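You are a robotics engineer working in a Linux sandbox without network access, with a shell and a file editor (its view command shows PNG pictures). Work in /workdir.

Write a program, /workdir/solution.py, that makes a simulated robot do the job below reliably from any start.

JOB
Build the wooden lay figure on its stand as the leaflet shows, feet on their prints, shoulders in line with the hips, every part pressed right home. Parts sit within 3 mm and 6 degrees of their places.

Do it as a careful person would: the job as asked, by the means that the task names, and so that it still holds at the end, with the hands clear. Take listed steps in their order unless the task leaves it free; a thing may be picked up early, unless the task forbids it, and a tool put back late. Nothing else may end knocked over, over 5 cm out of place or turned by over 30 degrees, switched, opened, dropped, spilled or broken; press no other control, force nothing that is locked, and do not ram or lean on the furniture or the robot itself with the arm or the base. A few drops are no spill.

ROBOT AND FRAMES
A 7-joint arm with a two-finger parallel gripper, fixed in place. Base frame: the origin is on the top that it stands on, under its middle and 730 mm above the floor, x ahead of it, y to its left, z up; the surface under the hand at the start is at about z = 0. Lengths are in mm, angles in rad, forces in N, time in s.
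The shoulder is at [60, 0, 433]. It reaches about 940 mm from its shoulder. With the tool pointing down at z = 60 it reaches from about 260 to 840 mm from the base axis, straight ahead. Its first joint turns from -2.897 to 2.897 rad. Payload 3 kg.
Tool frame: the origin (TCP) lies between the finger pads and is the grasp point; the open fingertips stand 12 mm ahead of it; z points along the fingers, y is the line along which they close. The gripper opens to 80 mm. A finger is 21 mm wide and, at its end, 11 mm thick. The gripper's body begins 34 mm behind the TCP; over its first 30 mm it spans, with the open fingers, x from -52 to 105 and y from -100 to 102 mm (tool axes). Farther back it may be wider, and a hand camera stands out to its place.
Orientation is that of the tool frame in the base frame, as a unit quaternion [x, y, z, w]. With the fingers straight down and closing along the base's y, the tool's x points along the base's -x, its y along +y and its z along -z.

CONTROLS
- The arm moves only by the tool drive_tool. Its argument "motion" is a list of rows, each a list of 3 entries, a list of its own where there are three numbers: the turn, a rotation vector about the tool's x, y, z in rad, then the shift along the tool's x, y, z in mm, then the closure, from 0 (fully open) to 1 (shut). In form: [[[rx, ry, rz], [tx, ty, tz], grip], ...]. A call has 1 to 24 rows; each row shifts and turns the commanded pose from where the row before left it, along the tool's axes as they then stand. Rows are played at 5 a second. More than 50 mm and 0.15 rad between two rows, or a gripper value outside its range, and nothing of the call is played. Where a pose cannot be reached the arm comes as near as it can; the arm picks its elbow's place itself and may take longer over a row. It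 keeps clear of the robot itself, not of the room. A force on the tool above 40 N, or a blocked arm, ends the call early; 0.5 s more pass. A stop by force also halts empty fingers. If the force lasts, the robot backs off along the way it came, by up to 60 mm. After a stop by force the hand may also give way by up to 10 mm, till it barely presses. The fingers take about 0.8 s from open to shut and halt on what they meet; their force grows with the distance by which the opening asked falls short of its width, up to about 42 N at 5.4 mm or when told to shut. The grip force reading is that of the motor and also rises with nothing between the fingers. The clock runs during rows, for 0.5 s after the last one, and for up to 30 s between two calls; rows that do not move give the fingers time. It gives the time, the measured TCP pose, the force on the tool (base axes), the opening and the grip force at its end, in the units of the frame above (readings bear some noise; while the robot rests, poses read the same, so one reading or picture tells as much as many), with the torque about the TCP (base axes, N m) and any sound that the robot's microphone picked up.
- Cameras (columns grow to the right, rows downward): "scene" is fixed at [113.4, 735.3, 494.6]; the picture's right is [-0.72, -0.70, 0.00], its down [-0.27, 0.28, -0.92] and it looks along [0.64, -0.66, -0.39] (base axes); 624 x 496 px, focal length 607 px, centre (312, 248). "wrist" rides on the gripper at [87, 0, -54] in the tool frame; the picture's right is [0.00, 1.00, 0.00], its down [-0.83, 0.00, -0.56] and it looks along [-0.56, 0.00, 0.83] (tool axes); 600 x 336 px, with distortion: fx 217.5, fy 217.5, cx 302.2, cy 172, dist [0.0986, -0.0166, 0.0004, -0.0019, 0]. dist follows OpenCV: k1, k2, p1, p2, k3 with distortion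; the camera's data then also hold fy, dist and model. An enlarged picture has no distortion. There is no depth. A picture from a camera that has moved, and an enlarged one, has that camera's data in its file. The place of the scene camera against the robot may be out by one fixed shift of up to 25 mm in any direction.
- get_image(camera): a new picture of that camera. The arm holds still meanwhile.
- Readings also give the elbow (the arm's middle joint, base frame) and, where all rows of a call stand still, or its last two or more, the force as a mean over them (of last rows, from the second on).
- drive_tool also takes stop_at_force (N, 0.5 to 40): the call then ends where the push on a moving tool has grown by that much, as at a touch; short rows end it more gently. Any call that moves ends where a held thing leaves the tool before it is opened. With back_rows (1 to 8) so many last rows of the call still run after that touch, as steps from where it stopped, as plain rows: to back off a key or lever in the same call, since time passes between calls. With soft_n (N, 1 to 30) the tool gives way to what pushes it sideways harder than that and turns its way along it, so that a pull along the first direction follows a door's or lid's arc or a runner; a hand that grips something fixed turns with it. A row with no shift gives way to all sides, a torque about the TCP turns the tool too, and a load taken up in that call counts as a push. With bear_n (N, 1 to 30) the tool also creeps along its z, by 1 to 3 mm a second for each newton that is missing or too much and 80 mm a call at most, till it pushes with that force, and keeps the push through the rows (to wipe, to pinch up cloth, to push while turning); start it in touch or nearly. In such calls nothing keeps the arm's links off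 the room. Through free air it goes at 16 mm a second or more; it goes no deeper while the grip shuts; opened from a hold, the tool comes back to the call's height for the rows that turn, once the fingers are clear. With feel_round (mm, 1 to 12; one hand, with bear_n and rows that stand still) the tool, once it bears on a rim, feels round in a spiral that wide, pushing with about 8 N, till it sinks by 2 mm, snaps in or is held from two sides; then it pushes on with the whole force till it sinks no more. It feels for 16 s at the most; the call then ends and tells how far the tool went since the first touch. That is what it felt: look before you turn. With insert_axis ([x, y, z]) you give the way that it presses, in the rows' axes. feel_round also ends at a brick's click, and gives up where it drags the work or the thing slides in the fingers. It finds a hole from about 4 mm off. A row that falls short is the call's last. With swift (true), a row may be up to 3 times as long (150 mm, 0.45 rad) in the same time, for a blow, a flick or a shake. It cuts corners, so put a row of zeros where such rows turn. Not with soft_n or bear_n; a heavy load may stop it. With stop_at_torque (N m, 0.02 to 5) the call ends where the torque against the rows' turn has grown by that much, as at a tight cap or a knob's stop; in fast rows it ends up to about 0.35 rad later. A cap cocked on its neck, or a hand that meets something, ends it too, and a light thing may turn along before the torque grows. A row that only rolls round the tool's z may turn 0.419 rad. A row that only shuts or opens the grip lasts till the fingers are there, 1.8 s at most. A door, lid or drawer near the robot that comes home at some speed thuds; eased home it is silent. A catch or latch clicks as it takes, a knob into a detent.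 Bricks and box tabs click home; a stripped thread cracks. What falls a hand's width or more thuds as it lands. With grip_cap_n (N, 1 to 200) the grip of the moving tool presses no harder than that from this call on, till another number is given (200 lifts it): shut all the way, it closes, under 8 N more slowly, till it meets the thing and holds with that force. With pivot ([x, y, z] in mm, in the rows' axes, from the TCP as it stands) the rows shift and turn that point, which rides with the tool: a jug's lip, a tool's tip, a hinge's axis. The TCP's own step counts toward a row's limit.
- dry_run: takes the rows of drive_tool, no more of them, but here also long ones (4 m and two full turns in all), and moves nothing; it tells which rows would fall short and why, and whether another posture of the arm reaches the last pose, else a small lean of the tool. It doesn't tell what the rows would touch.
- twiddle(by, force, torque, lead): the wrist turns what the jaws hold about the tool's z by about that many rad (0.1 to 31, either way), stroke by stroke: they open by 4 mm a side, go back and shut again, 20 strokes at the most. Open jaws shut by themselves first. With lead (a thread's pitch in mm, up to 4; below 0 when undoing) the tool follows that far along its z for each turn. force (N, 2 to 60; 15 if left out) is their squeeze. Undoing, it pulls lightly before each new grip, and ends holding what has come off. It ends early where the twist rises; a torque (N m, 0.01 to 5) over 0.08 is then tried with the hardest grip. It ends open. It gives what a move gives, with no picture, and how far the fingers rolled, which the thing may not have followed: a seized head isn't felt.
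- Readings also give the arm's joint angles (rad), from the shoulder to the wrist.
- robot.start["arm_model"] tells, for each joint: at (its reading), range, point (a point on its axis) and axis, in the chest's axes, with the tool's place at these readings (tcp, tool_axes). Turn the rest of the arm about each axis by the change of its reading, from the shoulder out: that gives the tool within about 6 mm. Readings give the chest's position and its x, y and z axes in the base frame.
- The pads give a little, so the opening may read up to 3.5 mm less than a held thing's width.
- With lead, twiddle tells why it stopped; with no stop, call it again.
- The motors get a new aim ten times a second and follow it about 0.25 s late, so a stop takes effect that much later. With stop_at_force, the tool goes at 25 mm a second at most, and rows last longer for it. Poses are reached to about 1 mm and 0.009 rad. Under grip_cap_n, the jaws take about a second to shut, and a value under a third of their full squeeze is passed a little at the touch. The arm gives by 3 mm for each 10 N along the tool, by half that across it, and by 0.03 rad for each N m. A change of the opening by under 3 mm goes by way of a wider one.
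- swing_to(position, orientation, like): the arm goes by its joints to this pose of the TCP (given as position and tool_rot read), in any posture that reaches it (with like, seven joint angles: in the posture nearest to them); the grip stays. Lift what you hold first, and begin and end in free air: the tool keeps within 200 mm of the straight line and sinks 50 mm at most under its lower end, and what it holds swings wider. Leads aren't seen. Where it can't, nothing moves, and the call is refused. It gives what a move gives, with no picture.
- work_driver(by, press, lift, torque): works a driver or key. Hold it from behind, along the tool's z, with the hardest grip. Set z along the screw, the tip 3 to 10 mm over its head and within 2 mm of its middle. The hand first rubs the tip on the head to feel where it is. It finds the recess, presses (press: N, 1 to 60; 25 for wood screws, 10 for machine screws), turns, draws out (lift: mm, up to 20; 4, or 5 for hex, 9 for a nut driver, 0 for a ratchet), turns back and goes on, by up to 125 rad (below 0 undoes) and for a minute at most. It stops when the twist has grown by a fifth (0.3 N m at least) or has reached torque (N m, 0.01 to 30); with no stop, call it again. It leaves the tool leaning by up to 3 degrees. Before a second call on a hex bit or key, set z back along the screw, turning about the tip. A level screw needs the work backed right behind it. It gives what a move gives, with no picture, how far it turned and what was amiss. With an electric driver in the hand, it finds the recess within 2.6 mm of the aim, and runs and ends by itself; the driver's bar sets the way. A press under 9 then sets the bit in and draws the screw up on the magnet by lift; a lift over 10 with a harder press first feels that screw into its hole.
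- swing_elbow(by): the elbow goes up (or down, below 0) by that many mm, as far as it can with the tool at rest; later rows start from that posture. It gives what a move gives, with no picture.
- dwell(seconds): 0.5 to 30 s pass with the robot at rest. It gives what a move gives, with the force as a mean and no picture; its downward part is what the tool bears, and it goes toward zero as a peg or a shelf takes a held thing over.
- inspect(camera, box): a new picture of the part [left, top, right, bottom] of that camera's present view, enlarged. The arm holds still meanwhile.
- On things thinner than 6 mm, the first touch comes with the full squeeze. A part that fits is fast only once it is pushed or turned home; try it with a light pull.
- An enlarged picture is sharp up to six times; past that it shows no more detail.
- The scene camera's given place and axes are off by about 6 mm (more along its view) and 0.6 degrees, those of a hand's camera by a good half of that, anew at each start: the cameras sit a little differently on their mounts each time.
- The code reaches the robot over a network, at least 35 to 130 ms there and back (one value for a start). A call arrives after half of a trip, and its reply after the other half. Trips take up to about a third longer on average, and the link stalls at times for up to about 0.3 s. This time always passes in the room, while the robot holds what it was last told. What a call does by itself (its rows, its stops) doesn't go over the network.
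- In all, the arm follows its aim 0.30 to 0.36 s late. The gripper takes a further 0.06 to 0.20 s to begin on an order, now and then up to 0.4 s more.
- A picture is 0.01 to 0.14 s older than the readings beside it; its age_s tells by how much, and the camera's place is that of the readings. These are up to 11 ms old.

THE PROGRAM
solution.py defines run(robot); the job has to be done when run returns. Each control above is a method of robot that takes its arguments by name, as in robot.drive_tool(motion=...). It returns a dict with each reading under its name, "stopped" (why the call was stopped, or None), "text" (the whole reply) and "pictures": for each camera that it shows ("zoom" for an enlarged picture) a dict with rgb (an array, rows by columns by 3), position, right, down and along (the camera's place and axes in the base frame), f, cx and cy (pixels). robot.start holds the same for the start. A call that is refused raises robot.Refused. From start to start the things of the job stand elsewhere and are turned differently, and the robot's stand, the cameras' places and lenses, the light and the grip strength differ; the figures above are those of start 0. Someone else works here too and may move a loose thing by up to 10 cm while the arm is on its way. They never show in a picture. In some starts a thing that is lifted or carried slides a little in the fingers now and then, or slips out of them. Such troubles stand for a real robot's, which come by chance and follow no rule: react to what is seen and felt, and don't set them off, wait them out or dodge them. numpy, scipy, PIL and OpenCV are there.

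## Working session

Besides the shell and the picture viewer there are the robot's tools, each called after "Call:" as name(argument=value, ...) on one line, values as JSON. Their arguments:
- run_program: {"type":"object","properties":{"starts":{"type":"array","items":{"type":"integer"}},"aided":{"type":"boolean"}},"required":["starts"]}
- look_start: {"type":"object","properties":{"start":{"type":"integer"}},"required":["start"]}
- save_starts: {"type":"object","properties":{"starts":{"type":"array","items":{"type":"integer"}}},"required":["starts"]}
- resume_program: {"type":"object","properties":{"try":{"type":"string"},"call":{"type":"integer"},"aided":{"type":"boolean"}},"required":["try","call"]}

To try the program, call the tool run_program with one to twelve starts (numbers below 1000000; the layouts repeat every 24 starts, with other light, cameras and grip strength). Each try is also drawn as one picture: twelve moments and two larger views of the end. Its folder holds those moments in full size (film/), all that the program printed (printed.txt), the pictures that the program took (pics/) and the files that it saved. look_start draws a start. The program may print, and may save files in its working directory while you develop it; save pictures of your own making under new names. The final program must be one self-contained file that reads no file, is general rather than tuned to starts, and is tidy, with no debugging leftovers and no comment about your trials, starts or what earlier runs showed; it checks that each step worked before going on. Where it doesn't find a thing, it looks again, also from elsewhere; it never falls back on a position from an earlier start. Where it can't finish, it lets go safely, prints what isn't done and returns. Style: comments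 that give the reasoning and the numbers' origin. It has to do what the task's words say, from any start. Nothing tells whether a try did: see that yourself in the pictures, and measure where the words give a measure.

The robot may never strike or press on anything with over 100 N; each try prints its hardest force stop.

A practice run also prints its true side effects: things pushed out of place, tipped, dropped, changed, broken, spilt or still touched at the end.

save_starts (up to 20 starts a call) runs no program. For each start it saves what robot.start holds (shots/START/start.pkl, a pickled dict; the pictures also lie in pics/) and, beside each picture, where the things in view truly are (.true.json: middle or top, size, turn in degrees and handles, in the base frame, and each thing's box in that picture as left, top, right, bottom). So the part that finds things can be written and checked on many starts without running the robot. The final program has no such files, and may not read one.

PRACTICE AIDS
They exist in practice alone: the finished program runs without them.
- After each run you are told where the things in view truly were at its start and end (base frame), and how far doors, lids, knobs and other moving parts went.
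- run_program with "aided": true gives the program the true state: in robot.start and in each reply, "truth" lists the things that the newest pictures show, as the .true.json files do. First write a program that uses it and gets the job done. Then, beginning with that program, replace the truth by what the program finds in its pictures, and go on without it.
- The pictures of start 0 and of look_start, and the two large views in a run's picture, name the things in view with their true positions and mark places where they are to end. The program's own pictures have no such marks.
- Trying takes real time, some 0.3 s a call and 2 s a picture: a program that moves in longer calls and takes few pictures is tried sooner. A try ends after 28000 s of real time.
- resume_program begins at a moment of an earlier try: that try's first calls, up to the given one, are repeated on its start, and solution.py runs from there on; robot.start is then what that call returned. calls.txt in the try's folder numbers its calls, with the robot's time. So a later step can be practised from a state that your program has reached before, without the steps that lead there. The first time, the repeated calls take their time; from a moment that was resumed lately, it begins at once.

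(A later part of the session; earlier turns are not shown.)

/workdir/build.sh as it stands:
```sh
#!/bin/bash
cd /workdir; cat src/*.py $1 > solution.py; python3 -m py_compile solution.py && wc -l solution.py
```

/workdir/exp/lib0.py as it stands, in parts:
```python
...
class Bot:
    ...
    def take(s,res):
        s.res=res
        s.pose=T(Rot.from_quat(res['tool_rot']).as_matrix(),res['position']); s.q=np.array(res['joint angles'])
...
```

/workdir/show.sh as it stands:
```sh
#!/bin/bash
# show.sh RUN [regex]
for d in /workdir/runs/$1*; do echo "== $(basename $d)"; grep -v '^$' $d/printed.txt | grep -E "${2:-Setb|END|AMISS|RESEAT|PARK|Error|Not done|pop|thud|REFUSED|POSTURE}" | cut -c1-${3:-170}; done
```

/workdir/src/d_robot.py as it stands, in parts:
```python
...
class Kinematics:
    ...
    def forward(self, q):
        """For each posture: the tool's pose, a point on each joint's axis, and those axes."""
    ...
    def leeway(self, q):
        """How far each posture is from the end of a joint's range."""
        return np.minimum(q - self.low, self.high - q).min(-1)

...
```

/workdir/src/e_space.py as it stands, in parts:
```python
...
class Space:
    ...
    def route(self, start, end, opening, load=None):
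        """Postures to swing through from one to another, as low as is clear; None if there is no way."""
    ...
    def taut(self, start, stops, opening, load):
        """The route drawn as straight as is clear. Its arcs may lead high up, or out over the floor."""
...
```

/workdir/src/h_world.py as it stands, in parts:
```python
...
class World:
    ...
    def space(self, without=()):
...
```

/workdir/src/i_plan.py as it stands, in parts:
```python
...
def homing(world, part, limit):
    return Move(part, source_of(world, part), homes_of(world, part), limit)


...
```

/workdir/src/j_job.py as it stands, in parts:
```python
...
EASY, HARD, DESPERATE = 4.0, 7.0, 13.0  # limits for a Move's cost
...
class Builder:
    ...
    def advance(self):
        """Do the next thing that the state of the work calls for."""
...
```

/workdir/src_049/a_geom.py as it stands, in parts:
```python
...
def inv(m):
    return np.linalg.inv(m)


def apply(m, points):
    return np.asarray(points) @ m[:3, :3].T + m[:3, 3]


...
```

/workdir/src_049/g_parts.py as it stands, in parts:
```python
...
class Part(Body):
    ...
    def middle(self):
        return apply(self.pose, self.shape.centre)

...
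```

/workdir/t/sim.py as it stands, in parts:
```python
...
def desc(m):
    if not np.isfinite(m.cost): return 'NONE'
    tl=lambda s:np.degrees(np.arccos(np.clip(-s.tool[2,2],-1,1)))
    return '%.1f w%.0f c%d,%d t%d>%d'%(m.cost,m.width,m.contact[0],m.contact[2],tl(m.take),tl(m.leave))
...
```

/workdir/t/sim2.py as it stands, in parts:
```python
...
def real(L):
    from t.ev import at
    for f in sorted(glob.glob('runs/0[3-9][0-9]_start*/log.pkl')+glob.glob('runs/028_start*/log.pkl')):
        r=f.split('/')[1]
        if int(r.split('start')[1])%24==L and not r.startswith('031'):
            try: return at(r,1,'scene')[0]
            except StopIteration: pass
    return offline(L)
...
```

```bash
cd /workdir && cat > t/c7.py <<'E'
from t.sim2 import *
w=real(7); advance(w,'head'); p=w.loose[0]; print(p.middle())
m=homing(w,p,HARD); print(desc(m)); w.loose=[]
load=apply(inv(m.final),p.shape.sparse_skin); sp=w.space(); K=w.robot.kinematics
st=sp.route(m.take.laden[1],m.leave.laden[1],m.width,load)
for S in (st,sp.taut(m.take.laden[1],st,m.width,load)):
    Q=np.array([m.take.laden[1]]+S); print(np.c_[apply(inv(w.bench),K.forward(Q)[0][:,:3,3]),Q,K.leeway(Q)])
E
./py t/c7.py
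```

```text
[365.77  55.96  26.25]
0.8 w25 c0,2 t43>45
[[-215.37  -42.59  111.43    0.65    0.2    -0.25    2.86   -2.02    0.67   -0.13    0.13]
 [-215.37  -42.59  426.4     0.67   -1.05   -0.14    2.96   -0.94    1.14   -1.58    0.02]
 [   1.49    0.49  308.17    0.21    0.56   -0.01    1.51   -0.04    1.86   -0.06    1.12]]
[[-215.37  -42.59  111.43    0.65    0.2    -0.25    2.86   -2.02    0.67   -0.13    0.13]
 [-215.37  -42.59  426.4     0.67   -1.05   -0.14    2.96   -0.94    1.14   -1.58    0.02]
 [   1.49    0.49  308.17    0.21    0.56   -0.01    1.51   -0.04    1.86   -0.06    1.12]]
```

```bash
cd /workdir && (seq 0 23 | OMP_NUM_THREADS=1 nice -n 15 xargs -P 1 -n1 ./py t/sim2.py > v/sim_new.txt 2>&1 &) ; ./build.sh exp/t2.py
```

```text
2353 solution.py
```

Call:
run_program(starts=[145,146,147,148,151,152,154,161,157,144,164,165], aided=true)

```text
start 145: the program ran to its end; ended at 1059 s after 619 calls; force stops 0; side effects: none; picture: runs/051_start145/film.png
truly, at the start (base frame, mm): wooden pelvis middle [276.0, 198.0, 27.0], turned -125.0 degrees; wooden arm middle [380.0, 118.0, 73.0], turned -135.0 degrees; wooden arm middle [434.0, 172.0, 73.0], turned 45.0 degrees; wooden foot middle [656.0, 589.0, 23.0], turned 4.0 degrees; wooden shin middle [400.0, 426.0, 41.0], turned -18.0 degrees; wooden thigh middle [360.0, 365.0, 45.0], turned 32.0 degrees; wooden foot middle [441.0, 596.0, 8.0], turned -37.0 degrees; wooden shin middle [619.0, 525.0, 41.0], turned -145.0 degrees; wooden thigh middle [775.0, 445.0, 45.0], turned 166.0 degrees; waist ball middle [542.0, 204.0, 22.0], turned -19.0 degrees; wooden chest middle [310.0, 119.0, 35.0], turned -102.0 degrees; neck piece middle [351.0, 52.0, 21.0], turned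 -175.0 degrees; egg-shaped head middle [455.0, 440.0, 25.0], turned -176.0 degrees; lay figure leaflet middle [675.0, 109.0, 133.0], turned -139.0 degrees; figure stand middle [481.0, 339.0, 23.0], turned -135.0 degrees; lay figure work mat middle [474.0, 346.0, 59.0], turned -135.0 degrees
truly, at the end (base frame, mm): wooden pelvis middle [482.0, 339.0, 187.0], turned -135.0 degrees; wooden arm middle [455.0, 312.0, 213.0], turned -135.0 degrees; wooden arm middle [509.0, 366.0, 213.0], turned 44.0 degrees; wooden foot middle [464.0, 336.0, 43.0], turned -136.0 degrees; wooden shin middle [492.0, 349.0, 81.0], turned -3.0 degrees; wooden thigh middle [471.0, 329.0, 141.0], turned 45.0 degrees; wooden foot middle [485.0, 356.0, 43.0], turned -135.0 degrees; wooden shin middle [471.0, 329.0, 81.0], turned 30.0 degrees; wooden thigh middle [492.0, 349.0, 141.0], turned -3.0 degrees; waist ball middle [482.0, 339.0, 210.0], turned 18.0 degrees; wooden chest middle [482.0, 339.0, 240.0], turned 44.0 degrees; neck piece middle [482.0, 339.0, 271.0], turned -145.0 degrees; egg-shaped head middle [481.0, 339.0, 291.0], turned 140.0 degrees; figure stand middle [481.0, 339.0, 23.0], turned -135.0 degrees

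start 146: the program ran to its end; ended at 1342 s after 729 calls; force stops 0; side effects: none; picture: runs/051_start146/film.png
truly, at the start (base frame, mm): wooden pelvis middle [251.0, 113.0, 24.0], turned 109.0 degrees; wooden arm middle [309.0, 189.0, 73.0], turned -135.0 degrees; wooden arm middle [423.0, 205.0, 14.0], turned 114.0 degrees; wooden foot middle [550.0, 674.0, 23.0], turned 138.0 degrees; wooden shin middle [371.0, 563.0, 41.0], turned -142.0 degrees; wooden thigh middle [653.0, 565.0, 45.0], turned -164.0 degrees; wooden foot middle [178.0, 424.0, 23.0], turned -82.0 degrees; wooden shin middle [407.0, 549.0, 41.0], turned -66.0 degrees; wooden thigh middle [502.0, 590.0, 45.0], turned -68.0 degrees; waist ball middle [242.0, 444.0, 22.0], turned 147.0 degrees; wooden chest middle [169.0, 303.0, 35.0], turned -7.0 degrees; neck piece middle [233.0, 335.0, 21.0], turned -35.0 degrees; egg-shaped head middle [272.0, 501.0, 25.0], turned 178.0 degrees; figure stand middle [410.0, 410.0, 23.0], turned -135.0 degrees; lay figure work mat middle [403.0, 417.0, 59.0], turned -135.0 degrees
truly, at the end (base frame, mm): wooden pelvis middle [411.0, 410.0, 187.0], turned 46.0 degrees; wooden arm middle [384.0, 383.0, 213.0], turned -135.0 degrees; wooden arm middle [438.0, 436.0, 213.0], turned 45.0 degrees; wooden foot middle [415.0, 427.0, 43.0], turned -135.0 degrees; wooden shin middle [401.0, 399.0, 81.0], turned 113.0 degrees; wooden thigh middle [421.0, 420.0, 141.0], turned 18.0 degrees; wooden foot middle [394.0, 406.0, 43.0], turned -137.0 degrees; wooden shin middle [421.0, 420.0, 81.0], turned -111.0 degrees; wooden thigh middle [401.0, 399.0, 141.0], turned -154.0 degrees; waist ball middle [411.0, 410.0, 210.0], turned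 -46.0 degrees; wooden chest middle [411.0, 410.0, 241.0], turned 45.0 degrees; neck piece middle [411.0, 409.0, 271.0], turned 100.0 degrees; egg-shaped head middle [411.0, 409.0, 291.0], turned 140.0 degrees; lay figure leaflet middle [594.0, 177.0, 133.0], turned -140.0 degrees

start 147: the program ran to its end; ended at 1006 s after 569 calls; force stops 0; side effects: none; picture: runs/051_start147/film.png
truly, at the start (base frame, mm): wooden pelvis middle [300.0, -174.0, 24.0], turned -95.0 degrees; wooden arm middle [276.0, -114.0, 12.0], turned -68.0 degrees; wooden arm middle [428.0, -85.0, 73.0], turned 0.0 degrees; wooden foot middle [781.0, 146.0, 23.0], turned -65.0 degrees; wooden shin middle [862.0, -112.0, 41.0], turned -171.0 degrees; wooden thigh middle [701.0, 164.0, 45.0], turned -5.0 degrees; wooden foot middle [441.0, 47.0, 23.0], turned -12.0 degrees; wooden shin middle [842.0, 85.0, 41.0], turned 70.0 degrees; wooden thigh middle [819.0, -123.0, 45.0], turned -8.0 degrees; waist ball middle [564.0, 193.0, 17.0], turned -177.0 degrees; wooden chest middle [560.0, 108.0, 35.0], turned 94.0 degrees; neck piece middle [294.0, -86.0, 21.0], turned -59.0 degrees; egg-shaped head middle [632.0, 132.0, 25.0], turned 68.0 degrees
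truly, at the end (base frame, mm): wooden pelvis middle [580.0, 0.0, 187.0], turned 0.0 degrees; wooden arm middle [541.0, 0.0, 213.0], turned -180.0 degrees; wooden arm middle [618.0, 0.0, 213.0], turned 0.0 degrees; wooden foot middle [594.0, 10.0, 43.0], turned 179.0 degrees; wooden shin middle [594.0, 0.0, 81.0], turned -3.0 degrees; wooden thigh middle [565.0, 0.0, 141.0], turned -128.0 degrees; wooden foot middle [565.0, 10.0, 43.0], turned 179.0 degrees; wooden shin middle [565.0, 0.0, 81.0], turned 67.0 degrees; wooden thigh middle [594.0, 0.0, 141.0], turned -171.0 degrees; waist ball middle [580.0, 0.0, 210.0], turned 166.0 degrees; wooden chest middle [580.0, 0.0, 240.0], turned 0.0 degrees; neck piece middle [580.0, 0.0, 271.0], turned 87.0 degrees; egg-shaped head middle [579.0, 0.0, 291.0], turned -33.0 degrees

start 148: the program ran to its end; ended at 1117 s after 653 calls; force stops 0; side effects: none; picture: runs/051_start148/film.png
truly, at the start (base frame, mm): wooden pelvis middle [407.0, 493.0, 27.0], turned 43.0 degrees; wooden arm middle [275.0, 275.0, 33.0], turned -121.0 degrees; wooden arm middle [292.0, 243.0, 73.0], turned 45.0 degrees; wooden foot middle [432.0, 741.0, 23.0], turned -62.0 degrees; wooden shin middle [481.0, 413.0, 41.0], turned 83.0 degrees; wooden thigh middle [234.0, 548.0, 45.0], turned -11.0 degrees; wooden foot middle [325.0, 609.0, 23.0], turned 0.0 degrees; wooden shin middle [538.0, 476.0, 41.0], turned -47.0 degrees; wooden thigh middle [518.0, 523.0, 45.0], turned 57.0 degrees; waist ball middle [35.0, 349.0, 22.0], turned 103.0 degrees; wooden chest middle [158.0, 361.0, 35.0], turned 146.0 degrees; neck piece middle [357.0, 220.0, 21.0], turned 70.0 degrees; egg-shaped head middle [421.0,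 333.0, 25.0], turned 68.0 degrees; figure stand middle [339.0, 410.0, 23.0], turned -135.0 degrees; lay figure work mat middle [332.0, 417.0, 59.0], turned -135.0 degrees; lay figure leaflet middle [617.0, 257.0, 133.0], turned -141.0 degrees
truly, at the end (base frame, mm): wooden pelvis middle [339.0, 409.0, 187.0], turned 45.0 degrees; wooden arm middle [311.0, 383.0, 213.0], turned -136.0 degrees; wooden arm middle [366.0, 436.0, 213.0], turned 44.0 degrees; wooden foot middle [342.0, 426.0, 43.0], turned -135.0 degrees; wooden shin middle [349.0, 419.0, 81.0], turned -73.0 degrees; wooden thigh middle [349.0, 419.0, 141.0], turned 83.0 degrees; wooden foot middle [322.0, 406.0, 43.0], turned -137.0 degrees; wooden shin middle [328.0, 399.0, 81.0], turned 55.0 degrees; wooden thigh middle [328.0, 399.0, 141.0], turned 71.0 degrees; waist ball middle [339.0, 409.0, 210.0], turned 172.0 degrees; wooden chest middle [339.0, 409.0, 240.0], turned 44.0 degrees; neck piece middle [339.0, 409.0, 271.0], turned -20.0 degrees; egg-shaped head middle [339.0, 409.0, 291.0], turned 171.0 degrees

start 151: the program ran to its end; ended at 1198 s after 678 calls; force stops 1, the hardest at 40 N; side effects: none; picture: runs/051_start151/film.png
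truly, at the start (base frame, mm): wooden pelvis middle [282.0, 95.0, 27.0], turned -12.0 degrees; wooden arm middle [352.0, 15.0, 73.0], turned -180.0 degrees; wooden arm middle [506.0, -6.0, 33.0], turned 158.0 degrees; wooden foot middle [623.0, 200.0, 23.0], turned -82.0 degrees; wooden shin middle [586.0, 263.0, 41.0], turned -127.0 degrees; wooden thigh middle [848.0, 55.0, 45.0], turned -136.0 degrees; wooden foot middle [873.0, 113.0, 23.0], turned 19.0 degrees; wooden shin middle [873.0, 235.0, 41.0], turned 57.0 degrees; wooden thigh middle [820.0, 140.0, 45.0], turned -20.0 degrees; waist ball middle [442.0, -34.0, 22.0], turned 133.0 degrees; wooden chest middle [591.0, -1.0, 35.0], turned -147.0 degrees; neck piece middle [473.0, 212.0, 21.0], turned -58.0 degrees; egg-shaped head middle [366.0, 56.0, 25.0], turned 110.0 degrees
truly, at the end (base frame, mm): wooden pelvis middle [580.0, 100.0, 187.0], turned 0.0 degrees; wooden arm middle [542.0, 100.0, 213.0], turned -179.0 degrees; wooden arm middle [618.0, 100.0, 213.0], turned 1.0 degrees; wooden foot middle [594.0, 110.0, 43.0], turned -179.0 degrees; wooden shin middle [594.0, 100.0, 81.0], turned 112.0 degrees; wooden thigh middle [594.0, 100.0, 141.0], turned 168.0 degrees; wooden foot middle [565.0, 110.0, 43.0], turned 180.0 degrees; wooden shin middle [565.0, 100.0, 81.0], turned -124.0 degrees; wooden thigh middle [565.0, 100.0, 141.0], turned 165.0 degrees; waist ball middle [580.0, 100.0, 210.0], turned -128.0 degrees; wooden chest middle [580.0, 100.0, 240.0], turned 1.0 degrees; neck piece middle [580.0, 100.0, 271.0], turned -114.0 degrees; egg-shaped head middle [580.0, 100.0, 290.0], turned -22.0 degrees; lay figure leaflet middle [577.0, -201.0, 133.0], turned 176.0 degrees

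start 152: the program ran to its end; ended at 1624 s after 921 calls; force stops 0; side effects: none; picture: runs/051_start152/film.png
truly, at the start (base frame, mm): wooden pelvis middle [686.0, 344.0, 23.0], turned 172.0 degrees; wooden arm middle [240.0, 128.0, 15.0], turned -25.0 degrees; wooden arm middle [378.0, 65.0, 73.0], turned 0.0 degrees; wooden foot middle [743.0, 349.0, 15.0], turned -178.0 degrees; wooden shin middle [686.0, 46.0, 41.0], turned 97.0 degrees; wooden thigh middle [749.0, 265.0, 45.0], turned -66.0 degrees; wooden foot middle [501.0, 351.0, 15.0], turned -28.0 degrees; wooden shin middle [368.0, 231.0, 41.0], turned 132.0 degrees; wooden thigh middle [830.0, 16.0, 45.0], turned -173.0 degrees; waist ball middle [567.0, 327.0, 22.0], turned -71.0 degrees; wooden chest middle [536.0, 255.0, 35.0], turned -58.0 degrees; neck piece middle [197.0, 104.0, 7.0], turned -96.0 degrees; egg-shaped head middle [426.0, 120.0, 25.0], turned -19.0 degrees
truly, at the end (base frame, mm): wooden pelvis middle [530.0, 150.0, 187.0], turned -180.0 degrees; wooden arm middle [568.0, 149.0, 213.0], turned -1.0 degrees; wooden arm middle [491.0, 151.0, 213.0], turned 179.0 degrees; wooden foot middle [544.0, 159.0, 43.0], turned 180.0 degrees; wooden shin middle [515.0, 150.0, 81.0], turned 103.0 degrees; wooden thigh middle [515.0, 150.0, 141.0], turned 46.0 degrees; wooden foot middle [515.0, 159.0, 43.0], turned 179.0 degrees; wooden shin middle [544.0, 150.0, 81.0], turned -141.0 degrees; wooden thigh middle [544.0, 150.0, 141.0], turned 22.0 degrees; waist ball middle [530.0, 150.0, 210.0], turned -76.0 degrees; wooden chest middle [530.0, 150.0, 240.0], turned 179.0 degrees; neck piece middle [530.0, 150.0, 271.0], turned -113.0 degrees; egg-shaped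 head middle [529.0, 150.0, 291.0], turned -125.0 degrees

start 154: the program ran to its end; ended at 1408 s after 841 calls; force stops 0; side effects: none; picture: runs/051_start154/film.png
truly, at the start (base frame, mm): wooden pelvis middle [535.0, 201.0, 27.0], turned -140.0 degrees; wooden arm middle [352.0, 15.0, 73.0], turned -180.0 degrees; wooden arm middle [494.0, -24.0, 14.0], turned -180.0 degrees; wooden foot middle [664.0, 228.0, 23.0], turned -64.0 degrees; wooden shin middle [872.0, 84.0, 41.0], turned 147.0 degrees; wooden thigh middle [834.0, -30.0, 45.0], turned 97.0 degrees; wooden foot middle [383.0, 249.0, 23.0], turned 130.0 degrees; wooden shin middle [762.0, 307.0, 33.0], turned 118.0 degrees; wooden thigh middle [861.0, 229.0, 45.0], turned -137.0 degrees; waist ball middle [237.0, 191.0, 14.0], turned 174.0 degrees; wooden chest middle [464.0, 229.0, 35.0], turned -90.0 degrees; neck piece middle [285.0, 222.0, 21.0], turned -58.0 degrees; egg-shaped head middle [858.0, 183.0, 25.0], turned -165.0 degrees; lay figure leaflet middle [571.0, -194.0, 133.0], turned -177.0 degrees; figure stand middle [580.0, 100.0, 23.0], turned -180.0 degrees; lay figure work mat middle [580.0, 110.0, 59.0], turned -180.0 degrees
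truly, at the end (base frame, mm): wooden pelvis middle [581.0, 100.0, 187.0], turned 180.0 degrees; wooden arm middle [619.0, 101.0, 213.0], turned 0.0 degrees; wooden arm middle [543.0, 101.0, 213.0], turned 180.0 degrees; wooden foot middle [566.0, 110.0, 43.0], turned 180.0 degrees; wooden shin middle [566.0, 100.0, 81.0], turned -37.0 degrees; wooden thigh middle [595.0, 100.0, 141.0], turned -43.0 degrees; wooden foot middle [595.0, 110.0, 43.0], turned 179.0 degrees; wooden shin middle [595.0, 100.0, 81.0], turned -74.0 degrees; wooden thigh middle [566.0, 100.0, 141.0], turned 95.0 degrees; waist ball middle [581.0, 100.0, 210.0], turned 127.0 degrees; wooden chest middle [581.0, 101.0, 240.0], turned 180.0 degrees; neck piece middle [581.0, 101.0, 271.0], turned -118.0 degrees; egg-shaped head middle [581.0, 100.0, 291.0], turned 48.0 degrees

start 161: the program ran to its end; ended at 1314 s after 796 calls; force stops 0; side effects: none; picture: runs/051_start161/film.png
truly, at the start (base frame, mm): wooden pelvis middle [248.0, 161.0, 27.0], turned -156.0 degrees; wooden arm middle [401.0, 245.0, 15.0], turned -85.0 degrees; wooden arm middle [434.0, 172.0, 73.0], turned 45.0 degrees; wooden foot middle [611.0, 631.0, 23.0], turned -121.0 degrees; wooden shin middle [629.0, 285.0, 41.0], turned 19.0 degrees; wooden thigh middle [508.0, 218.0, 45.0], turned 122.0 degrees; wooden foot middle [349.0, 387.0, 23.0], turned -99.0 degrees; wooden shin middle [344.0, 293.0, 41.0], turned -132.0 degrees; wooden thigh middle [683.0, 522.0, 45.0], turned -163.0 degrees; waist ball middle [434.0, 49.0, 17.0], turned 42.0 degrees; wooden chest middle [579.0, 417.0, 35.0], turned 91.0 degrees; neck piece middle [448.0, 426.0, 21.0], turned 178.0 degrees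; egg-shaped head middle [602.0, 479.0, 25.0], turned -139.0 degrees; lay figure leaflet middle [694.0, 160.0, 133.0], turned -136.0 degrees
truly, at the end (base frame, mm): wooden pelvis middle [480.0, 338.0, 187.0], turned -135.0 degrees; wooden arm middle [453.0, 311.0, 213.0], turned -135.0 degrees; wooden arm middle [507.0, 364.0, 213.0], turned 45.0 degrees; wooden foot middle [484.0, 355.0, 43.0], turned -136.0 degrees; wooden shin middle [490.0, 348.0, 81.0], turned -149.0 degrees; wooden thigh middle [470.0, 328.0, 141.0], turned -85.0 degrees; wooden foot middle [463.0, 335.0, 43.0], turned -136.0 degrees; wooden shin middle [470.0, 328.0, 81.0], turned -140.0 degrees; wooden thigh middle [490.0, 348.0, 141.0], turned 18.0 degrees; waist ball middle [480.0, 338.0, 210.0], turned -98.0 degrees; wooden chest middle [480.0, 338.0, 240.0], turned 45.0 degrees; neck piece middle [480.0, 338.0, 271.0], turned 99.0 degrees; egg-shaped head middle [480.0, 338.0, 291.0], turned 125.0 degrees

start 157: the program ran to its end; ended at 964 s after 567 calls; force stops 0; side effects: none; picture: runs/051_start157/film.png
truly, at the start (base frame, mm): wooden pelvis middle [428.0, 247.0, 27.0], turned 19.0 degrees; wooden arm middle [252.0, 15.0, 73.0], turned -180.0 degrees; wooden arm middle [328.0, 15.0, 73.0], turned 0.0 degrees; wooden foot middle [739.0, 86.0, 23.0], turned -87.0 degrees; wooden shin middle [759.0, 265.0, 41.0], turned 49.0 degrees; wooden thigh middle [607.0, 95.0, 45.0], turned 104.0 degrees; wooden foot middle [577.0, -25.0, 23.0], turned -21.0 degrees; wooden shin middle [364.0, 215.0, 41.0], turned 159.0 degrees; wooden thigh middle [500.0, -13.0, 45.0], turned 50.0 degrees; waist ball middle [426.0, -20.0, 22.0], turned -40.0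 degrees; wooden chest middle [242.0, 269.0, 35.0], turned -153.0 degrees; neck piece middle [265.0, -27.0, 21.0], turned -4.0 degrees; egg-shaped head middle [804.0, 244.0, 17.0], turned 67.0 degrees; figure stand middle [480.0, 100.0, 23.0], turned 180.0 degrees; lay figure work mat middle [480.0, 110.0, 59.0], turned -180.0 degrees; lay figure leaflet middle [428.0, -184.0, 133.0], turned -178.0 degrees
truly, at the end (base frame, mm): wooden pelvis middle [479.0, 100.0, 187.0], turned -180.0 degrees; wooden arm middle [441.0, 100.0, 213.0], turned -179.0 degrees; wooden arm middle [517.0, 101.0, 213.0], turned 1.0 degrees; wooden foot middle [494.0, 110.0, 43.0], turned -179.0 degrees; wooden shin middle [465.0, 101.0, 81.0], turned -138.0 degrees; wooden thigh middle [494.0, 101.0, 141.0], turned 115.0 degrees; wooden foot middle [465.0, 110.0, 43.0], turned -180.0 degrees; wooden shin middle [494.0, 101.0, 81.0], turned -84.0 degrees; wooden thigh middle [465.0, 101.0, 141.0], turned 86.0 degrees; waist ball middle [479.0, 100.0, 210.0], turned -49.0 degrees; wooden chest middle [479.0, 101.0, 240.0], turned -179.0 degrees; neck piece middle [479.0, 101.0, 271.0], turned 87.0 degrees; egg-shaped head middle [479.0, 101.0, 291.0], turned -54.0 degrees

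start 144: the program ran to its end; ended at 965 s after 623 calls; force stops 0; side effects: none; picture: runs/051_start144/film.png
truly, at the start (base frame, mm): wooden pelvis middle [754.0, 234.0, 27.0], turned 65.0 degrees; wooden arm middle [402.0, 15.0, 73.0], turned -180.0 degrees; wooden arm middle [478.0, 15.0, 73.0], turned 0.0 degrees; wooden foot middle [758.0, -22.0, 23.0], turned 158.0 degrees; wooden shin middle [678.0, 221.0, 41.0], turned -148.0 degrees; wooden thigh middle [784.0, 130.0, 45.0], turned 125.0 degrees; wooden foot middle [735.0, 92.0, 23.0], turned 71.0 degrees; wooden shin middle [573.0, 302.0, 33.0], turned -60.0 degrees; wooden thigh middle [641.0, 268.0, 45.0], turned 131.0 degrees; waist ball middle [439.0, 60.0, 22.0], turned -40.0 degrees; wooden chest middle [501.0, 203.0, 35.0], turned -27.0 degrees; neck piece middle [392.0, 72.0, 21.0], turned -83.0 degrees; egg-shaped head middle [872.0, 150.0, 25.0], turned 70.0 degrees; lay figure leaflet middle [559.0, -201.0, 133.0], turned 178.0 degrees; figure stand middle [630.0, 100.0, 23.0], turned 180.0 degrees; lay figure work mat middle [630.0, 110.0, 59.0], turned -180.0 degrees
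truly, at the end (base frame, mm): wooden pelvis middle [630.0, 99.0, 187.0], turned 0.0 degrees; wooden arm middle [592.0, 99.0, 213.0], turned -180.0 degrees; wooden arm middle [669.0, 99.0, 213.0], turned 0.0 degrees; wooden foot middle [616.0, 109.0, 43.0], turned 179.0 degrees; wooden shin middle [645.0, 99.0, 81.0], turned 173.0 degrees; wooden thigh middle [645.0, 99.0, 141.0], turned -170.0 degrees; wooden foot middle [645.0, 109.0, 43.0], turned -179.0 degrees; wooden shin middle [616.0, 99.0, 81.0], turned -47.0 degrees; wooden thigh middle [616.0, 99.0, 141.0], turned -163.0 degrees; waist ball middle [630.0, 99.0, 210.0], turned -127.0 degrees; wooden chest middle [630.0, 99.0, 240.0], turned -180.0 degrees; neck piece middle [631.0, 99.0, 271.0], turned 172.0 degrees; egg-shaped head middle [630.0, 99.0, 291.0], turned 85.0 degrees

start 164: the program ran to its end; ended at 986 s after 559 calls; force stops 0; side effects: none; picture: runs/051_start164/film.png
truly, at the start (base frame, mm): wooden pelvis middle [610.0, 270.0, 27.0], turned 47.0 degrees; wooden arm middle [352.0, 65.0, 73.0], turned -180.0 degrees; wooden arm middle [428.0, 65.0, 73.0], turned 0.0 degrees; wooden foot middle [869.0, 249.0, 23.0], turned 61.0 degrees; wooden shin middle [589.0, 340.0, 33.0], turned 0.0 degrees; wooden thigh middle [779.0, 112.0, 45.0], turned 147.0 degrees; wooden foot middle [755.0, 281.0, 23.0], turned -86.0 degrees; wooden shin middle [802.0, 218.0, 41.0], turned 55.0 degrees; wooden thigh middle [796.0, 322.0, 45.0], turned 144.0 degrees; waist ball middle [343.0, 133.0, 22.0], turned 58.0 degrees; wooden chest middle [685.0, 91.0, 35.0], turned -64.0 degrees; neck piece middle [281.0, 308.0, 21.0], turned 93.0 degrees; egg-shaped head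 middle [479.0, 105.0, 25.0], turned -48.0 degrees; lay figure leaflet middle [562.0, -154.0, 133.0], turned 171.0 degrees; figure stand middle [580.0, 150.0, 23.0], turned 180.0 degrees; lay figure work mat middle [580.0, 160.0, 59.0], turned -180.0 degrees
truly, at the end (base frame, mm): wooden pelvis middle [581.0, 150.0, 187.0], turned -1.0 degrees; wooden arm middle [542.0, 151.0, 213.0], turned 178.0 degrees; wooden arm middle [619.0, 149.0, 213.0], turned -2.0 degrees; wooden foot middle [566.0, 160.0, 43.0], turned -180.0 degrees; wooden shin middle [595.0, 150.0, 81.0], turned 46.0 degrees; wooden thigh middle [595.0, 150.0, 141.0], turned -102.0 degrees; wooden foot middle [595.0, 159.0, 43.0], turned -180.0 degrees; wooden shin middle [566.0, 150.0, 81.0], turned 22.0 degrees; wooden thigh middle [566.0, 150.0, 141.0], turned -44.0 degrees; waist ball middle [581.0, 150.0, 210.0], turned 124.0 degrees; wooden chest middle [581.0, 150.0, 240.0], turned -2.0 degrees; neck piece middle [581.0, 150.0, 271.0], turned 169.0 degrees; egg-shaped head middle [581.0, 150.0, 291.0], turned 144.0 degrees; lay figure leaflet middle [562.0, -154.0, 133.0], turned 171.0 degrees; figure stand middle [580.0, 150.0, 23.0], turned 180.0 degrees

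start 165: the program ran to its end; ended at 1264 s after 696 calls; force stops 0; side effects: none; picture: runs/051_start165/film.png
truly, at the start (base frame, mm): wooden pelvis middle [531.0, -432.0, 27.0], turned 140.0 degrees; wooden arm middle [259.0, -238.0, 73.0], turned 135.0 degrees; wooden arm middle [313.0, -292.0, 73.0], turned -45.0 degrees; wooden foot middle [519.0, -246.0, 23.0], turned 59.0 degrees; wooden shin middle [603.0, -362.0, 41.0], turned -154.0 degrees; wooden thigh middle [605.0, -305.0, 45.0], turned 146.0 degrees; wooden foot middle [584.0, -603.0, 23.0], turned 171.0 degrees; wooden shin middle [355.0, -414.0, 41.0], turned 66.0 degrees; wooden thigh middle [317.0, -362.0, 45.0], turned -65.0 degrees; waist ball middle [407.0, -266.0, 22.0], turned -49.0 degrees; wooden chest middle [658.0, -441.0, 35.0], turned 104.0 degrees; neck piece middle [328.0, -254.0, 21.0], turned -79.0 degrees; egg-shaped head middle [591.0, -249.0, 25.0], turned -126.0 degrees; lay figure leaflet middle [211.0, -503.0, 133.0], turned 150.0 degrees
truly, at the end (base frame, mm): wooden pelvis middle [481.0, -339.0, 187.0], turned -45.0 degrees; wooden arm middle [455.0, -312.0, 213.0], turned 134.0 degrees; wooden arm middle [508.0, -366.0, 213.0], turned -46.0 degrees; wooden foot middle [498.0, -343.0, 43.0], turned 134.0 degrees; wooden shin middle [471.0, -329.0, 81.0], turned 56.0 degrees; wooden thigh middle [491.0, -349.0, 141.0], turned 27.0 degrees; wooden foot middle [478.0, -322.0, 43.0], turned 135.0 degrees; wooden shin middle [491.0, -349.0, 81.0], turned -111.0 degrees; wooden thigh middle [471.0, -329.0, 141.0], turned -3.0 degrees; waist ball middle [481.0, -339.0, 210.0], turned -116.0 degrees; wooden chest middle [481.0, -339.0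, 240.0], turned 134.0 degrees; neck piece middle [481.0, -339.0, 271.0], turned 171.0 degrees; egg-shaped head middle [481.0, -339.0, 291.0], turned -174.0 degrees; lay figure leaflet middle [211.0, -503.0, 133.0], turned 150.0 degrees; figure stand middle [481.0, -339.0, 23.0], turned 135.0 degrees; lay figure work mat middle [488.0, -332.0, 59.0], turned 135.0 degrees
```

```bash
cd /workdir && ./show.sh 051 'Setb|END|AMISS|RESEAT|Error|Not done|pop|thud|REFUSED|built|force on' 190; cat v/sim_new.txt | cut -c1-260
```

```text
== 051_start144
#74 t135     . drive_tool stopped in row 14: the force on the tool changed b F [-1.1, 0.7, -0.9] w 13.3 ['heard: snap']
#104 t179     . drive_tool stopped in row 14: the force on the tool changed b F [1.5, 0.5, 0.5] w 13.7 ['heard: snap']
#137 t224     . drive_tool stopped in row 14: the force on the tool changed b F [-1.1, -0.1, 1.1] w 16.5 ['heard: snap']
#167 t264     . drive_tool stopped in row 16: the force on the tool changed b F [0.1, 0.4, -0.8] w 16.4 ['heard: snap']
#204 t337     . drive_tool stopped in row 5: the force on the tool changed by F [0.6, -0.2, 0.6] w 22.9 []
#269 t437     . drive_tool stopped in row 15: the force on the tool changed b F [-0.8, 0.5, 1.4] w 21.4 ['heard: snap']
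Setback: a move was stopped (stopped in row 9: the held thing left the tool; the commanded pose is now the measured one).
#594 t930     . drive_tool stopped in row 11: the force on the tool changed b F [0.2, -1.1, 1.0] w 23.1 []
The figure is built.
#623 t964 END built 13 setbacks 1 open 0 cpu 141
== 051_start145
#78 t180     . drive_tool stopped in row 6: the force on the tool changed by F [-1.1, 0.9, 0.9] w 12.7 []
#132 t293     . drive_tool stopped in row 14: the force on the tool changed b F [0.4, -0.1, -2.6] w 12.7 ['heard: snap']
#176 t389     . drive_tool stopped in row 14: the force on the tool changed b F [-0.9, -0.4, -0.2] w 3.6 ['heard: snap']
#209 t441     . drive_tool stopped in row 14: the force on the tool changed b F [0.5, 0.7, 0.0] w 15.6 ['heard: snap']
#242 t488     . drive_tool stopped in row 14: the force on the tool changed b F [1.1, 1.8, -1.6] w 16.2 ['heard: snap']
#282 t561     . drive_tool stopped in row 15: the force on the tool changed b F [-0.8, 0.6, 1.3] w 21.2 ['heard: snap']
#352 t657     . drive_tool stopped in row 14: the force on the tool changed b F [-0.1, 0.0, 0.4] w 30.2 []
#390 t711     . drive_tool stopped in row 14: the force on the tool changed b F [2.0, 0.4, 0.3] w 25.4 ['heard: snap']
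#437 t788     . drive_tool stopped in row 14: the force on the tool changed b F [0.3, 0.8, 0.1] w 52.3 ['heard: snap']
#589 t1021     . drive_tool stopped in row 8: the force on the tool changed by F [0.5, 0.0, -0.4] w 23.1 []
The figure is built.
#619 t1059 END built 13 setbacks 0 open 0 cpu 322
== 051_start146
#87 t194     . drive_tool stopped in row 14: the force on the tool changed b F [-0.1, 1.2, 0.8] w 3.4 ['heard: snap']
#120 t246     . drive_tool stopped in row 14: the force on the tool changed b F [-0.2, 0.8, -2.2] w 13.3 ['heard: snap']
#149 t289     . drive_tool stopped in row 16: the force on the tool changed b F [0.4, -0.4, -1.2] w 16.6 ['heard: snap']
#182 t339     . drive_tool stopped in row 16: the force on the tool changed b F [-0.2, 0.2, -0.2] w 16.7 ['heard: snap, pop']
#199 t365     . drive_tool stopped in row 2: the force on the tool changed by F [-0.9, 0.4, -0.1] w 0.0 []
#205 t379     . drive_tool stopped in row 6: the force on the tool changed by F [-1.4, 0.0, 0.7] w 0.0 ['heard: snap']
#240 t456     . drive_tool stopped in row 13: the force on the tool changed b F [-0.7, 0.3, -1.1] w 21.4 ['heard: snap']
#271 t502     . drive_tool stopped in row 16: the force on the tool changed b F [0.2, 0.2, 1.0] w 21.7 ['heard: snap']
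#315 t584     . drive_tool stopped in row 15: the force on the tool changed b F [-1.1, -0.2, -0.4] w 50.1 []
#354 t651     . drive_tool stopped in row 14: the force on the tool changed b F [0.0, -0.2, 1.2] w 24.7 ['heard: snap']
#401 t732     . drive_tool stopped in row 6: the force on the tool changed by F [0.0, 0.1, 1.0] w 42.4 []
Setback: a move was stopped (stopped in row 6: the force on the tool changed by as much as was asked; the commanded pose now lies on the row's line, as far along as the tool got).
#486 t903     . drive_tool stopped in row 6: the force on the tool changed by F [0.3, -0.1, 1.4] w 45.3 []
Setback: a move was stopped (stopped in row 6: the force on the tool changed by as much as was asked; the commanded pose now lies on the row's line, as far along as the tool got).
#554 t1050     . drive_tool stopped in row 6: the force on the tool changed by F [0.6, 0.6, 0.1] w 14.1 []
#703 t1305     . drive_tool stopped in row 12: the force on the tool changed b F [0.7, 0.8, -0.1] w 23.0 []
The figure is built.
#729 t1342 END built 13 setbacks 2 open 0 cpu 265
== 051_start147
#85 t178     . drive_tool stopped in row 15: the force on the tool changed b F [0.7, 0.2, -2.1] w 13.4 ['heard: snap']
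#122 t238     . drive_tool stopped in row 14: the force on the tool changed b F [0.3, 0.6, -0.7] w 13.1 ['heard: snap']
#156 t296     . drive_tool stopped in row 16: the force on the tool changed b F [0.8, 0.0, -0.3] w 16.3 ['heard: snap']
#191 t350     . drive_tool stopped in row 14: the force on the tool changed b F [1.3, 0.8, -2.2] w 16.3 ['heard: snap']
#264 t482     . drive_tool stopped in row 14: the force on the tool changed b F [-1.0, 0.3, 0.5] w 21.0 ['heard: snap']
#296 t536     . drive_tool stopped in row 14: the force on the tool changed b F [-0.4, 0.3, 1.3] w 30.3 []
#375 t664     . drive_tool stopped in row 14: the force on the tool changed b F [-0.5, -0.7, 0.9] w 31.3 ['heard: snap']
#500 t897     . drive_tool stopped in row 15: the force on the tool changed b F [0.1, 0.6, 0.6] w 13.4 ['heard: snap']
#538 t956     . drive_tool stopped in row 11: the force on the tool changed b F [-0.6, -0.4, -0.1] w 22.8 []
The figure is built.
#569 t1006 END built 13 setbacks 0 open 0 cpu 162
== 051_start148
#78 t157     . drive_tool stopped in row 9: the force on the tool changed by F [-0.2, -0.1, -0.8] w 13.5 []
Setback: the foot is no longer where it was.
#149 t283     . drive_tool stopped in row 13: the force on the tool changed b F [1.0, 0.8, -1.3] w 13.5 ['heard: snap']
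#154 t290     . drive_tool  F [0.3, -0.3, 1.3] w 31.3 ['heard: pop']
#214 t381     . drive_tool stopped in row 14: the force on the tool changed b F [0.2, -1.1, -1.0] w 16.3 ['heard: snap, snap']
Setback: the arm is no longer where it was.
#275 t512     . drive_tool stopped in row 7: the force on the tool changed by F [-0.1, 1.0, 0.8] w 13.6 []
#328 t607     . drive_tool stopped in row 15: the force on the tool changed b F [0.0, 0.2, 0.9] w 21.8 ['heard: snap']
#359 t654     . drive_tool stopped in row 16: the force on the tool changed b F [0.1, 1.5, 1.2] w 21.7 ['heard: snap']
#467 t815     . drive_tool stopped in row 14: the force on the tool changed b F [-0.9, 1.0, 0.7] w 31.3 ['heard: snap']
#628 t1085     . drive_tool stopped in row 12: the force on the tool changed b F [-0.3, -0.6, -0.8] w 23.2 []
The figure is built.
#653 t1117 END built 13 setbacks 2 open 0 cpu 207
== 051_start151
#81 t175     . drive_tool stopped in row 14: the force on the tool changed b F [0.3, -0.2, -2.5] w 13.2 ['heard: snap']
#108 t246     . drive_tool stopped in row 6: the force on the tool changed by F [-0.4, -0.3, -0.2] w 21.2 []
#119 t295     . drive_tool stopped in row 3: the force on the tool passed its F [-1.3, -0.3, 2.0] w 12.9 []
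Setback: the foot is caught.
Setback: the foot isn't as it was seen.
#217 t509     . drive_tool stopped in row 14: the force on the tool changed b F [1.0, 0.6, -0.5] w 12.6 ['heard: snap']
#247 t556     . drive_tool stopped in row 14: the force on the tool changed b F [-0.7, -0.3, -1.4] w 16.4 ['heard: snap']
#290 t612     . drive_tool stopped in row 13: the force on the tool changed b F [1.1, 0.2, 0.0] w 16.3 ['heard: snap']
#649 t1157     . drive_tool stopped in row 11: the force on the tool changed b F [0.1, -0.9, 0.2] w 22.9 []
The figure is built.
#678 t1198 END built 13 setbacks 2 open 0 cpu 391
== 051_start152
#115 t233     . drive_tool stopped in row 10: the force on the tool changed b F [0.7, -0.2, 1.4] w 12.7 []
#122 t241     . drive_tool stopped in row 10: the force on the tool changed b F [-0.4, -1.0, 1.3] w 12.7 []
#134 t255     . drive_tool stopped in row 8: the force on the tool changed by F [-1.1, -0.3, 0.3] w 12.7 []
#143 t265     . drive_tool stopped in row 10: the force on the tool changed b F [-0.7, -1.3, 1.7] w 12.7 []
#149 t272     . drive_tool stopped in row 11: the force on the tool changed b F [0.1, -0.5, 0.6] w 12.7 []
#156 t280     . drive_tool stopped in row 9: the force on the tool changed by F [0.7, 0.3, 0.4] w 12.7 []
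#163 t288     . drive_tool stopped in row 10: the force on the tool changed b F [-1.1, 0.0, 2.6] w 12.7 []
Setback: the foot didn't go home.
Setback: the foot needs another grip.
#286 t515     . drive_tool stopped in row 14: the force on the tool changed b F [-0.3, -0.5, 0.4] w 13.3 []
#313 t555     . drive_tool stopped in row 16: the force on the tool changed b F [0.3, 0.0, 0.3] w 16.4 ['heard: snap']
#415 t726     . drive_tool stopped in row 14: the force on the tool changed b F [1.2, 1.7, -1.4] w 21.4 ['heard: snap']
#691 t1230     . drive_tool stopped in row 4: the force on the tool changed by F [0.0, -0.4, 0.6] w 12.1 []
Setback: there is no clear way for the arm.
#817 t1462     . drive_tool stopped in row 7: the force on the tool changed by F [0.4, 0.3, 0.5] w 41.3 []
Setback: a move was stopped (stopped in row 7: the force on the tool changed by as much as was asked; the commanded pose now lies on the row's line, as far along as the tool got).
#896 t1589     . drive_tool stopped in row 10: the force on the tool changed b F [-1.1, 0.0, 0.1] w 23.1 []
The figure is built.
#921 t1624 END built 13 setbacks 4 open 0 cpu 298
== 051_start154
#93 t187     . drive_tool stopped in row 14: the force on the tool changed b F [-0.9, 0.0, -1.0] w 13.3 ['heard: snap']
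#136 t250     . drive_tool stopped in row 14: the force on the tool changed b F [-0.7, -0.7, -2.5] w 13.5 ['heard: snap']
#137 t251     . drive_tool  F [-3.0, 0.7, 4.4] w 13.5 ['heard: pop']
#179 t310     . drive_tool stopped in row 14: the force on the tool changed b F [-0.6, -0.8, -0.2] w 16.7 ['heard: snap']
#215 t363     . drive_tool stopped in row 14: the force on the tool changed b F [0.1, -0.7, 0.2] w 16.3 ['heard: snap']
#228 t387     . drive_tool stopped in row 3: the force on the tool changed by F [0.5, 0.8, -0.1] w 0.1 []
#234 t401     . drive_tool stopped in row 5: the force on the tool changed by F [-0.1, 1.2, -0.1] w 0.1 ['heard: snap']
#256 t459     . drive_tool stopped in row 9: the held thing left the tool; th F [0.0, -0.2, 0.2] w 0.2 ['heard: thud']
Setback: a carry was stopped (stopped in row 9: the held thing left the tool; the commanded pose is now the measured one).
#318 t584     . drive_tool stopped in row 15: the force on the tool changed b F [-0.9, 1.1, 0.4] w 21.9 ['heard: snap']
#357 t639     . drive_tool stopped in row 13: the force on the tool changed b F [1.0, 0.4, -0.1] w 21.5 ['heard: snap']
#397 t694     . drive_tool stopped in row 14: the force on the tool changed b F [-0.4, 0.2, 0.9] w 30.8 []
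#432 t754     . drive_tool stopped in row 5: the force on the tool changed by F [0.3, -0.3, 0.3] w 25.6 []
Setback: the waist needs another grip.
#586 t1016     . drive_tool stopped in row 5: the force on the tool changed by F [0.4, 0.1, 0.6] w 13.4 []
#804 t1365     . drive_tool stopped in row 7: the force on the tool changed by F [-0.2, -0.3, 1.6] w 23.0 []
#815 t1376     . drive_tool stopped in row 6: the force on the tool changed by F [0.2, -0.7, 1.1] w 23.0 []
The figure is built.
#841 t1408 END built 13 setbacks 2 open 0 cpu 258
== 051_start157
#81 t161     . drive_tool stopped in row 14: the force on the tool changed b F [1.2, -0.4, -1.7] w 12.9 ['heard: snap']
#115 t219     . drive_tool stopped in row 14: the force on the tool changed b F [-1.8, -0.3, 0.7] w 13.5 []
#146 t269     . drive_tool stopped in row 14: the force on the tool changed b F [0.3, -0.3, -1.2] w 16.2 ['heard: snap']
#189 t329     . drive_tool stopped in row 7: the force on the tool changed by F [-0.5, 0.5, 0.5] w 16.2 []
#223 t394     . drive_tool stopped in row 15: the force on the tool changed b F [-0.5, 0.1, 0.6] w 21.2 ['heard: snap']
#299 t513     . drive_tool stopped in row 15: the force on the tool changed b F [-0.8, -0.6, -0.5] w 30.3 []
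#407 t686   REFUSED [ 0.85 -0.33 -0.72  2.87 -1.38  0.06 -1.69] [423.18 158.95 311.07]
#542 t932     . drive_tool stopped in row 12: the force on the tool changed b F [-0.9, -0.3, -0.5] w 22.6 []
The figure is built.
#567 t964 END built 13 setbacks 0 open 0 cpu 216
== 051_start161
#89 t187     . drive_tool stopped in row 14: the force on the tool changed b F [0.7, -0.1, 1.2] w 14.5 ['heard: snap']
#124 t237     . drive_tool stopped in row 7: the force on the tool changed by F [-0.5, -0.2, 0.5] w 13.3 []
#174 t310     . drive_tool stopped in row 15: the force on the tool changed b F [-0.2, 0.4, 0.2] w 16.6 ['heard: snap, pop']
#212 t354     . drive_tool stopped in row 14: the force on the tool changed b F [-0.2, 0.6, -0.6] w 16.3 ['heard: snap']
#230 t381     . drive_tool stopped in row 3: the force on the tool changed by F [-0.3, 0.3, -0.1] w 0.0 []
#260 t437     . drive_tool stopped in row 7: the force on the tool changed by F [-0.2, -0.2, 1.1] w 21.0 []
#266 t444     . drive_tool stopped in row 9: the force on the tool changed by F [-0.5, -0.2, -0.1] w 21.0 []
#285 t462     . drive_tool stopped in row 8: the force on the tool changed by F [0.2, -0.7, -0.7] w 21.0 []
#328 t521     . drive_tool stopped in row 8: the force on the tool changed by F [-0.9, -1.3, -0.7] w 21.5 []
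Setback: the waist can't be gripped.
#443 t732     . drive_tool stopped in row 6: the force on the tool changed by F [0.8, -0.7, -0.3] w 25.0 []
#773 t1281     . drive_tool stopped in row 11: the force on the tool changed b F [0.4, -0.3, -1.0] w 23.2 []
The figure is built.
#796 t1314 END built 13 setbacks 1 open 0 cpu 250
== 051_start164
#96 t232     . drive_tool stopped in row 6: the force on the tool changed by F [0.7, -0.2, 0.2] w 16.4 []
#128 t309     . drive_tool stopped in row 14: the force on the tool changed b F [0.5, -0.1, -0.4] w 12.9 ['heard: snap']
#184 t396     . drive_tool stopped in row 16: the force on the tool changed b F [0.0, -0.4, -0.7] w 16.5 ['heard: snap']
#209 t465     . drive_tool stopped in row 6: the force on the tool changed by F [0.1, -0.5, 1.6] w 23.1 []
#247 t531     . drive_tool stopped in row 14: the force on the tool changed b F [0.8, 0.3, -2.3] w 21.6 ['heard: snap']
#324 t636     . drive_tool stopped in row 14: the force on the tool changed b F [0.0, 0.2, 0.1] w 30.3 []
#362 t696     . drive_tool stopped in row 14: the force on the tool changed b F [0.0, -0.7, 0.2] w 25.6 ['heard: snap']
#394 t740     . drive_tool stopped in row 16: the force on the tool changed b F [-0.5, -0.2, -0.4] w 31.5 ['heard: snap']
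#534 t956     . drive_tool stopped in row 11: the force on the tool changed b F [0.5, -0.1, -0.2] w 23.0 []
The figure is built.
#559 t986 END built 13 setbacks 0 open 0 cpu 260
== 051_start165
Setback: a move was stopped (stopped in row 7: the held thing left the tool; the commanded pose is now the measured one).
#102 t230     . drive_tool stopped in row 16: the force on the tool changed b F [-2.3, 1.1, 0.0] w 13.7 ['heard: snap']
Setback: the pelvis is no longer where it was.
Setback: the fingers closed to 0.1 mm on the foot of 15.1 mm.
#201 t468     . drive_tool stopped in row 5: the force on the tool changed by F [0.3, 1.0, 0.0] w 13.8 []
#249 t560     . drive_tool stopped in row 6: the force on the tool changed by F [-0.3, 0.3, 0.5] w 13.6 []
#302 t662     . drive_tool stopped in row 15: the force on the tool changed b F [2.1, -2.0, -3.6] w 13.4 ['heard: snap']
#366 t763     . drive_tool stopped in row 15: the force on the tool changed b F [0.4, -0.7, -0.4] w 16.8 ['heard: snap']
#396 t821     . drive_tool stopped in row 15: the force on the tool changed b F [0.9, -0.9, 0.3] w 21.8 ['heard: snap']
#431 t870     . drive_tool stopped in row 14: the force on the tool changed b F [0.3, 0.2, 0.1] w 21.6 ['heard: snap']
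#498 t975     . drive_tool stopped in row 15: the force on the tool changed b F [0.3, -0.1, 0.8] w 24.3 ['heard: snap']
#673 t1235     . drive_tool stopped in row 12: the force on the tool changed b F [0.7, -0.6, 1.2] w 23.5 []
The figure is built.
#696 t1263 END built 13 setbacks 3 open 0 cpu 253
0 122s foot@[758 -21] 5.0 w5 c-6,10 t1>0 (71s) | PARK head@[871 150] 1.1 w25 c-3,2 t23>23 (16s)
1 152s PARK foot@[441 596] 3.3 w15 c-6,8 t4>55 (38s) topple | foot@[656 588] 7.0 w5 c-6,8 t27>23 (63s)
2 336s foot@[550 674] 3.6 w5 c-6,8 t23>23 (46s) | pelvis@[251 114] 4.1 w52 c-3,8 t10>12 (14s) | PARK arm@[422 205] 6.2 w14 c-6,8 t3>0 (27s) | arm@[431 269] 5.1 w14 c-6,5 t0>90 (32s)
3 152s PARK arm@[ 276 -114] 3.1 w15 c0,8 t14>0 (23s) | arm@[450 110] 5.0 w14 c6,5 t0>90 (15s)
4 89s PARK arm@[275 275] 5.0 w13 c0,8 t32>18 (5s) tumble | arm@[170 396] 5.2 w13 c3,7 t33>61 (24s)
5 84s 
6 68s neck@[244  55] 4.7 w13 c0,10 t32>35 (8s)
7 142s PARK thigh@[820 140] 0.1 w23 c0,2 t12>12 (28s) | foot@[873 112] 3.9 w15 c6,8 t22>23 (9s) | PARK arm@[505  -5] 3.8 w18 c0,8 t5>23 (9s) tumble | arm@[375 225] 5.1 w14 c6,7 t0>90 (12s)
8 184s PARK arm@[239 128] 5.4 w15 c0,8 t30>32 (30s) | arm@[400 260] 5.0 w14 c-6,8 t0>89 (24s) | PARK neck@[197 104] 4.9 w13 c3,8 t13>15 (3s) | neck@[400 260] 3.4 w13 c-6,7 t0>89 (3s)
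9 70s neck@[483 395] 3.8 w13 c0,10 t31>57 (6s)
10 143s PARK head@[858 183] 1.3 w25 c0,2 t25>23 (49s) | PARK arm@[494 -23] 2.5 w15 c0,8 t7>0 (10s) | arm@[480 225] 5.0 w13 c0,5 t0>90 (13s)
11 56s 
12 51s 
13 167s PARK neck@[265 -26] 8.3 w5 c-3,10 t28>23 (102s)
14 75s chest@[240  15] 3.7 w54 c0,2 t3>89 (1s)
15 238s PARK head@[248 265] 3.4 w25 c3,5 t5>0 (65s) | PARK neck@[223 199] 2.5 w13 c-3,8 t35>34 (38s) | PARK arm@[308 200] 5.0 w13 c0,10 t17>14 (11s) | arm@[180 357] 5.0 w14 c-6,5 t0>90 (25s)
16 56s 
17 120s PARK foot@[611 631] 2.4 w15 c-6,7 t34>34 (39s) | PARK arm@[401 245] 4.8 w13 c0,10 t17>14 (6s) | arm@[311 325] 5.0 w14 c6,5 t0>89 (11s)
18 72s PARK head@[898 132] 1.5 w25 c0,2 t37>34 (18s)
19 78s foot@[824 297] 3.2 w15 c3,8 t22>23 (14s)
20 194s PARK shin@[802 218] 0.1 w18 c0,2 t12>12 (58s) | foot@[870 249] 4.1 w15 c-6,8 t45>45 (20s)
21 43s 
22 60s 
23 52s 
```

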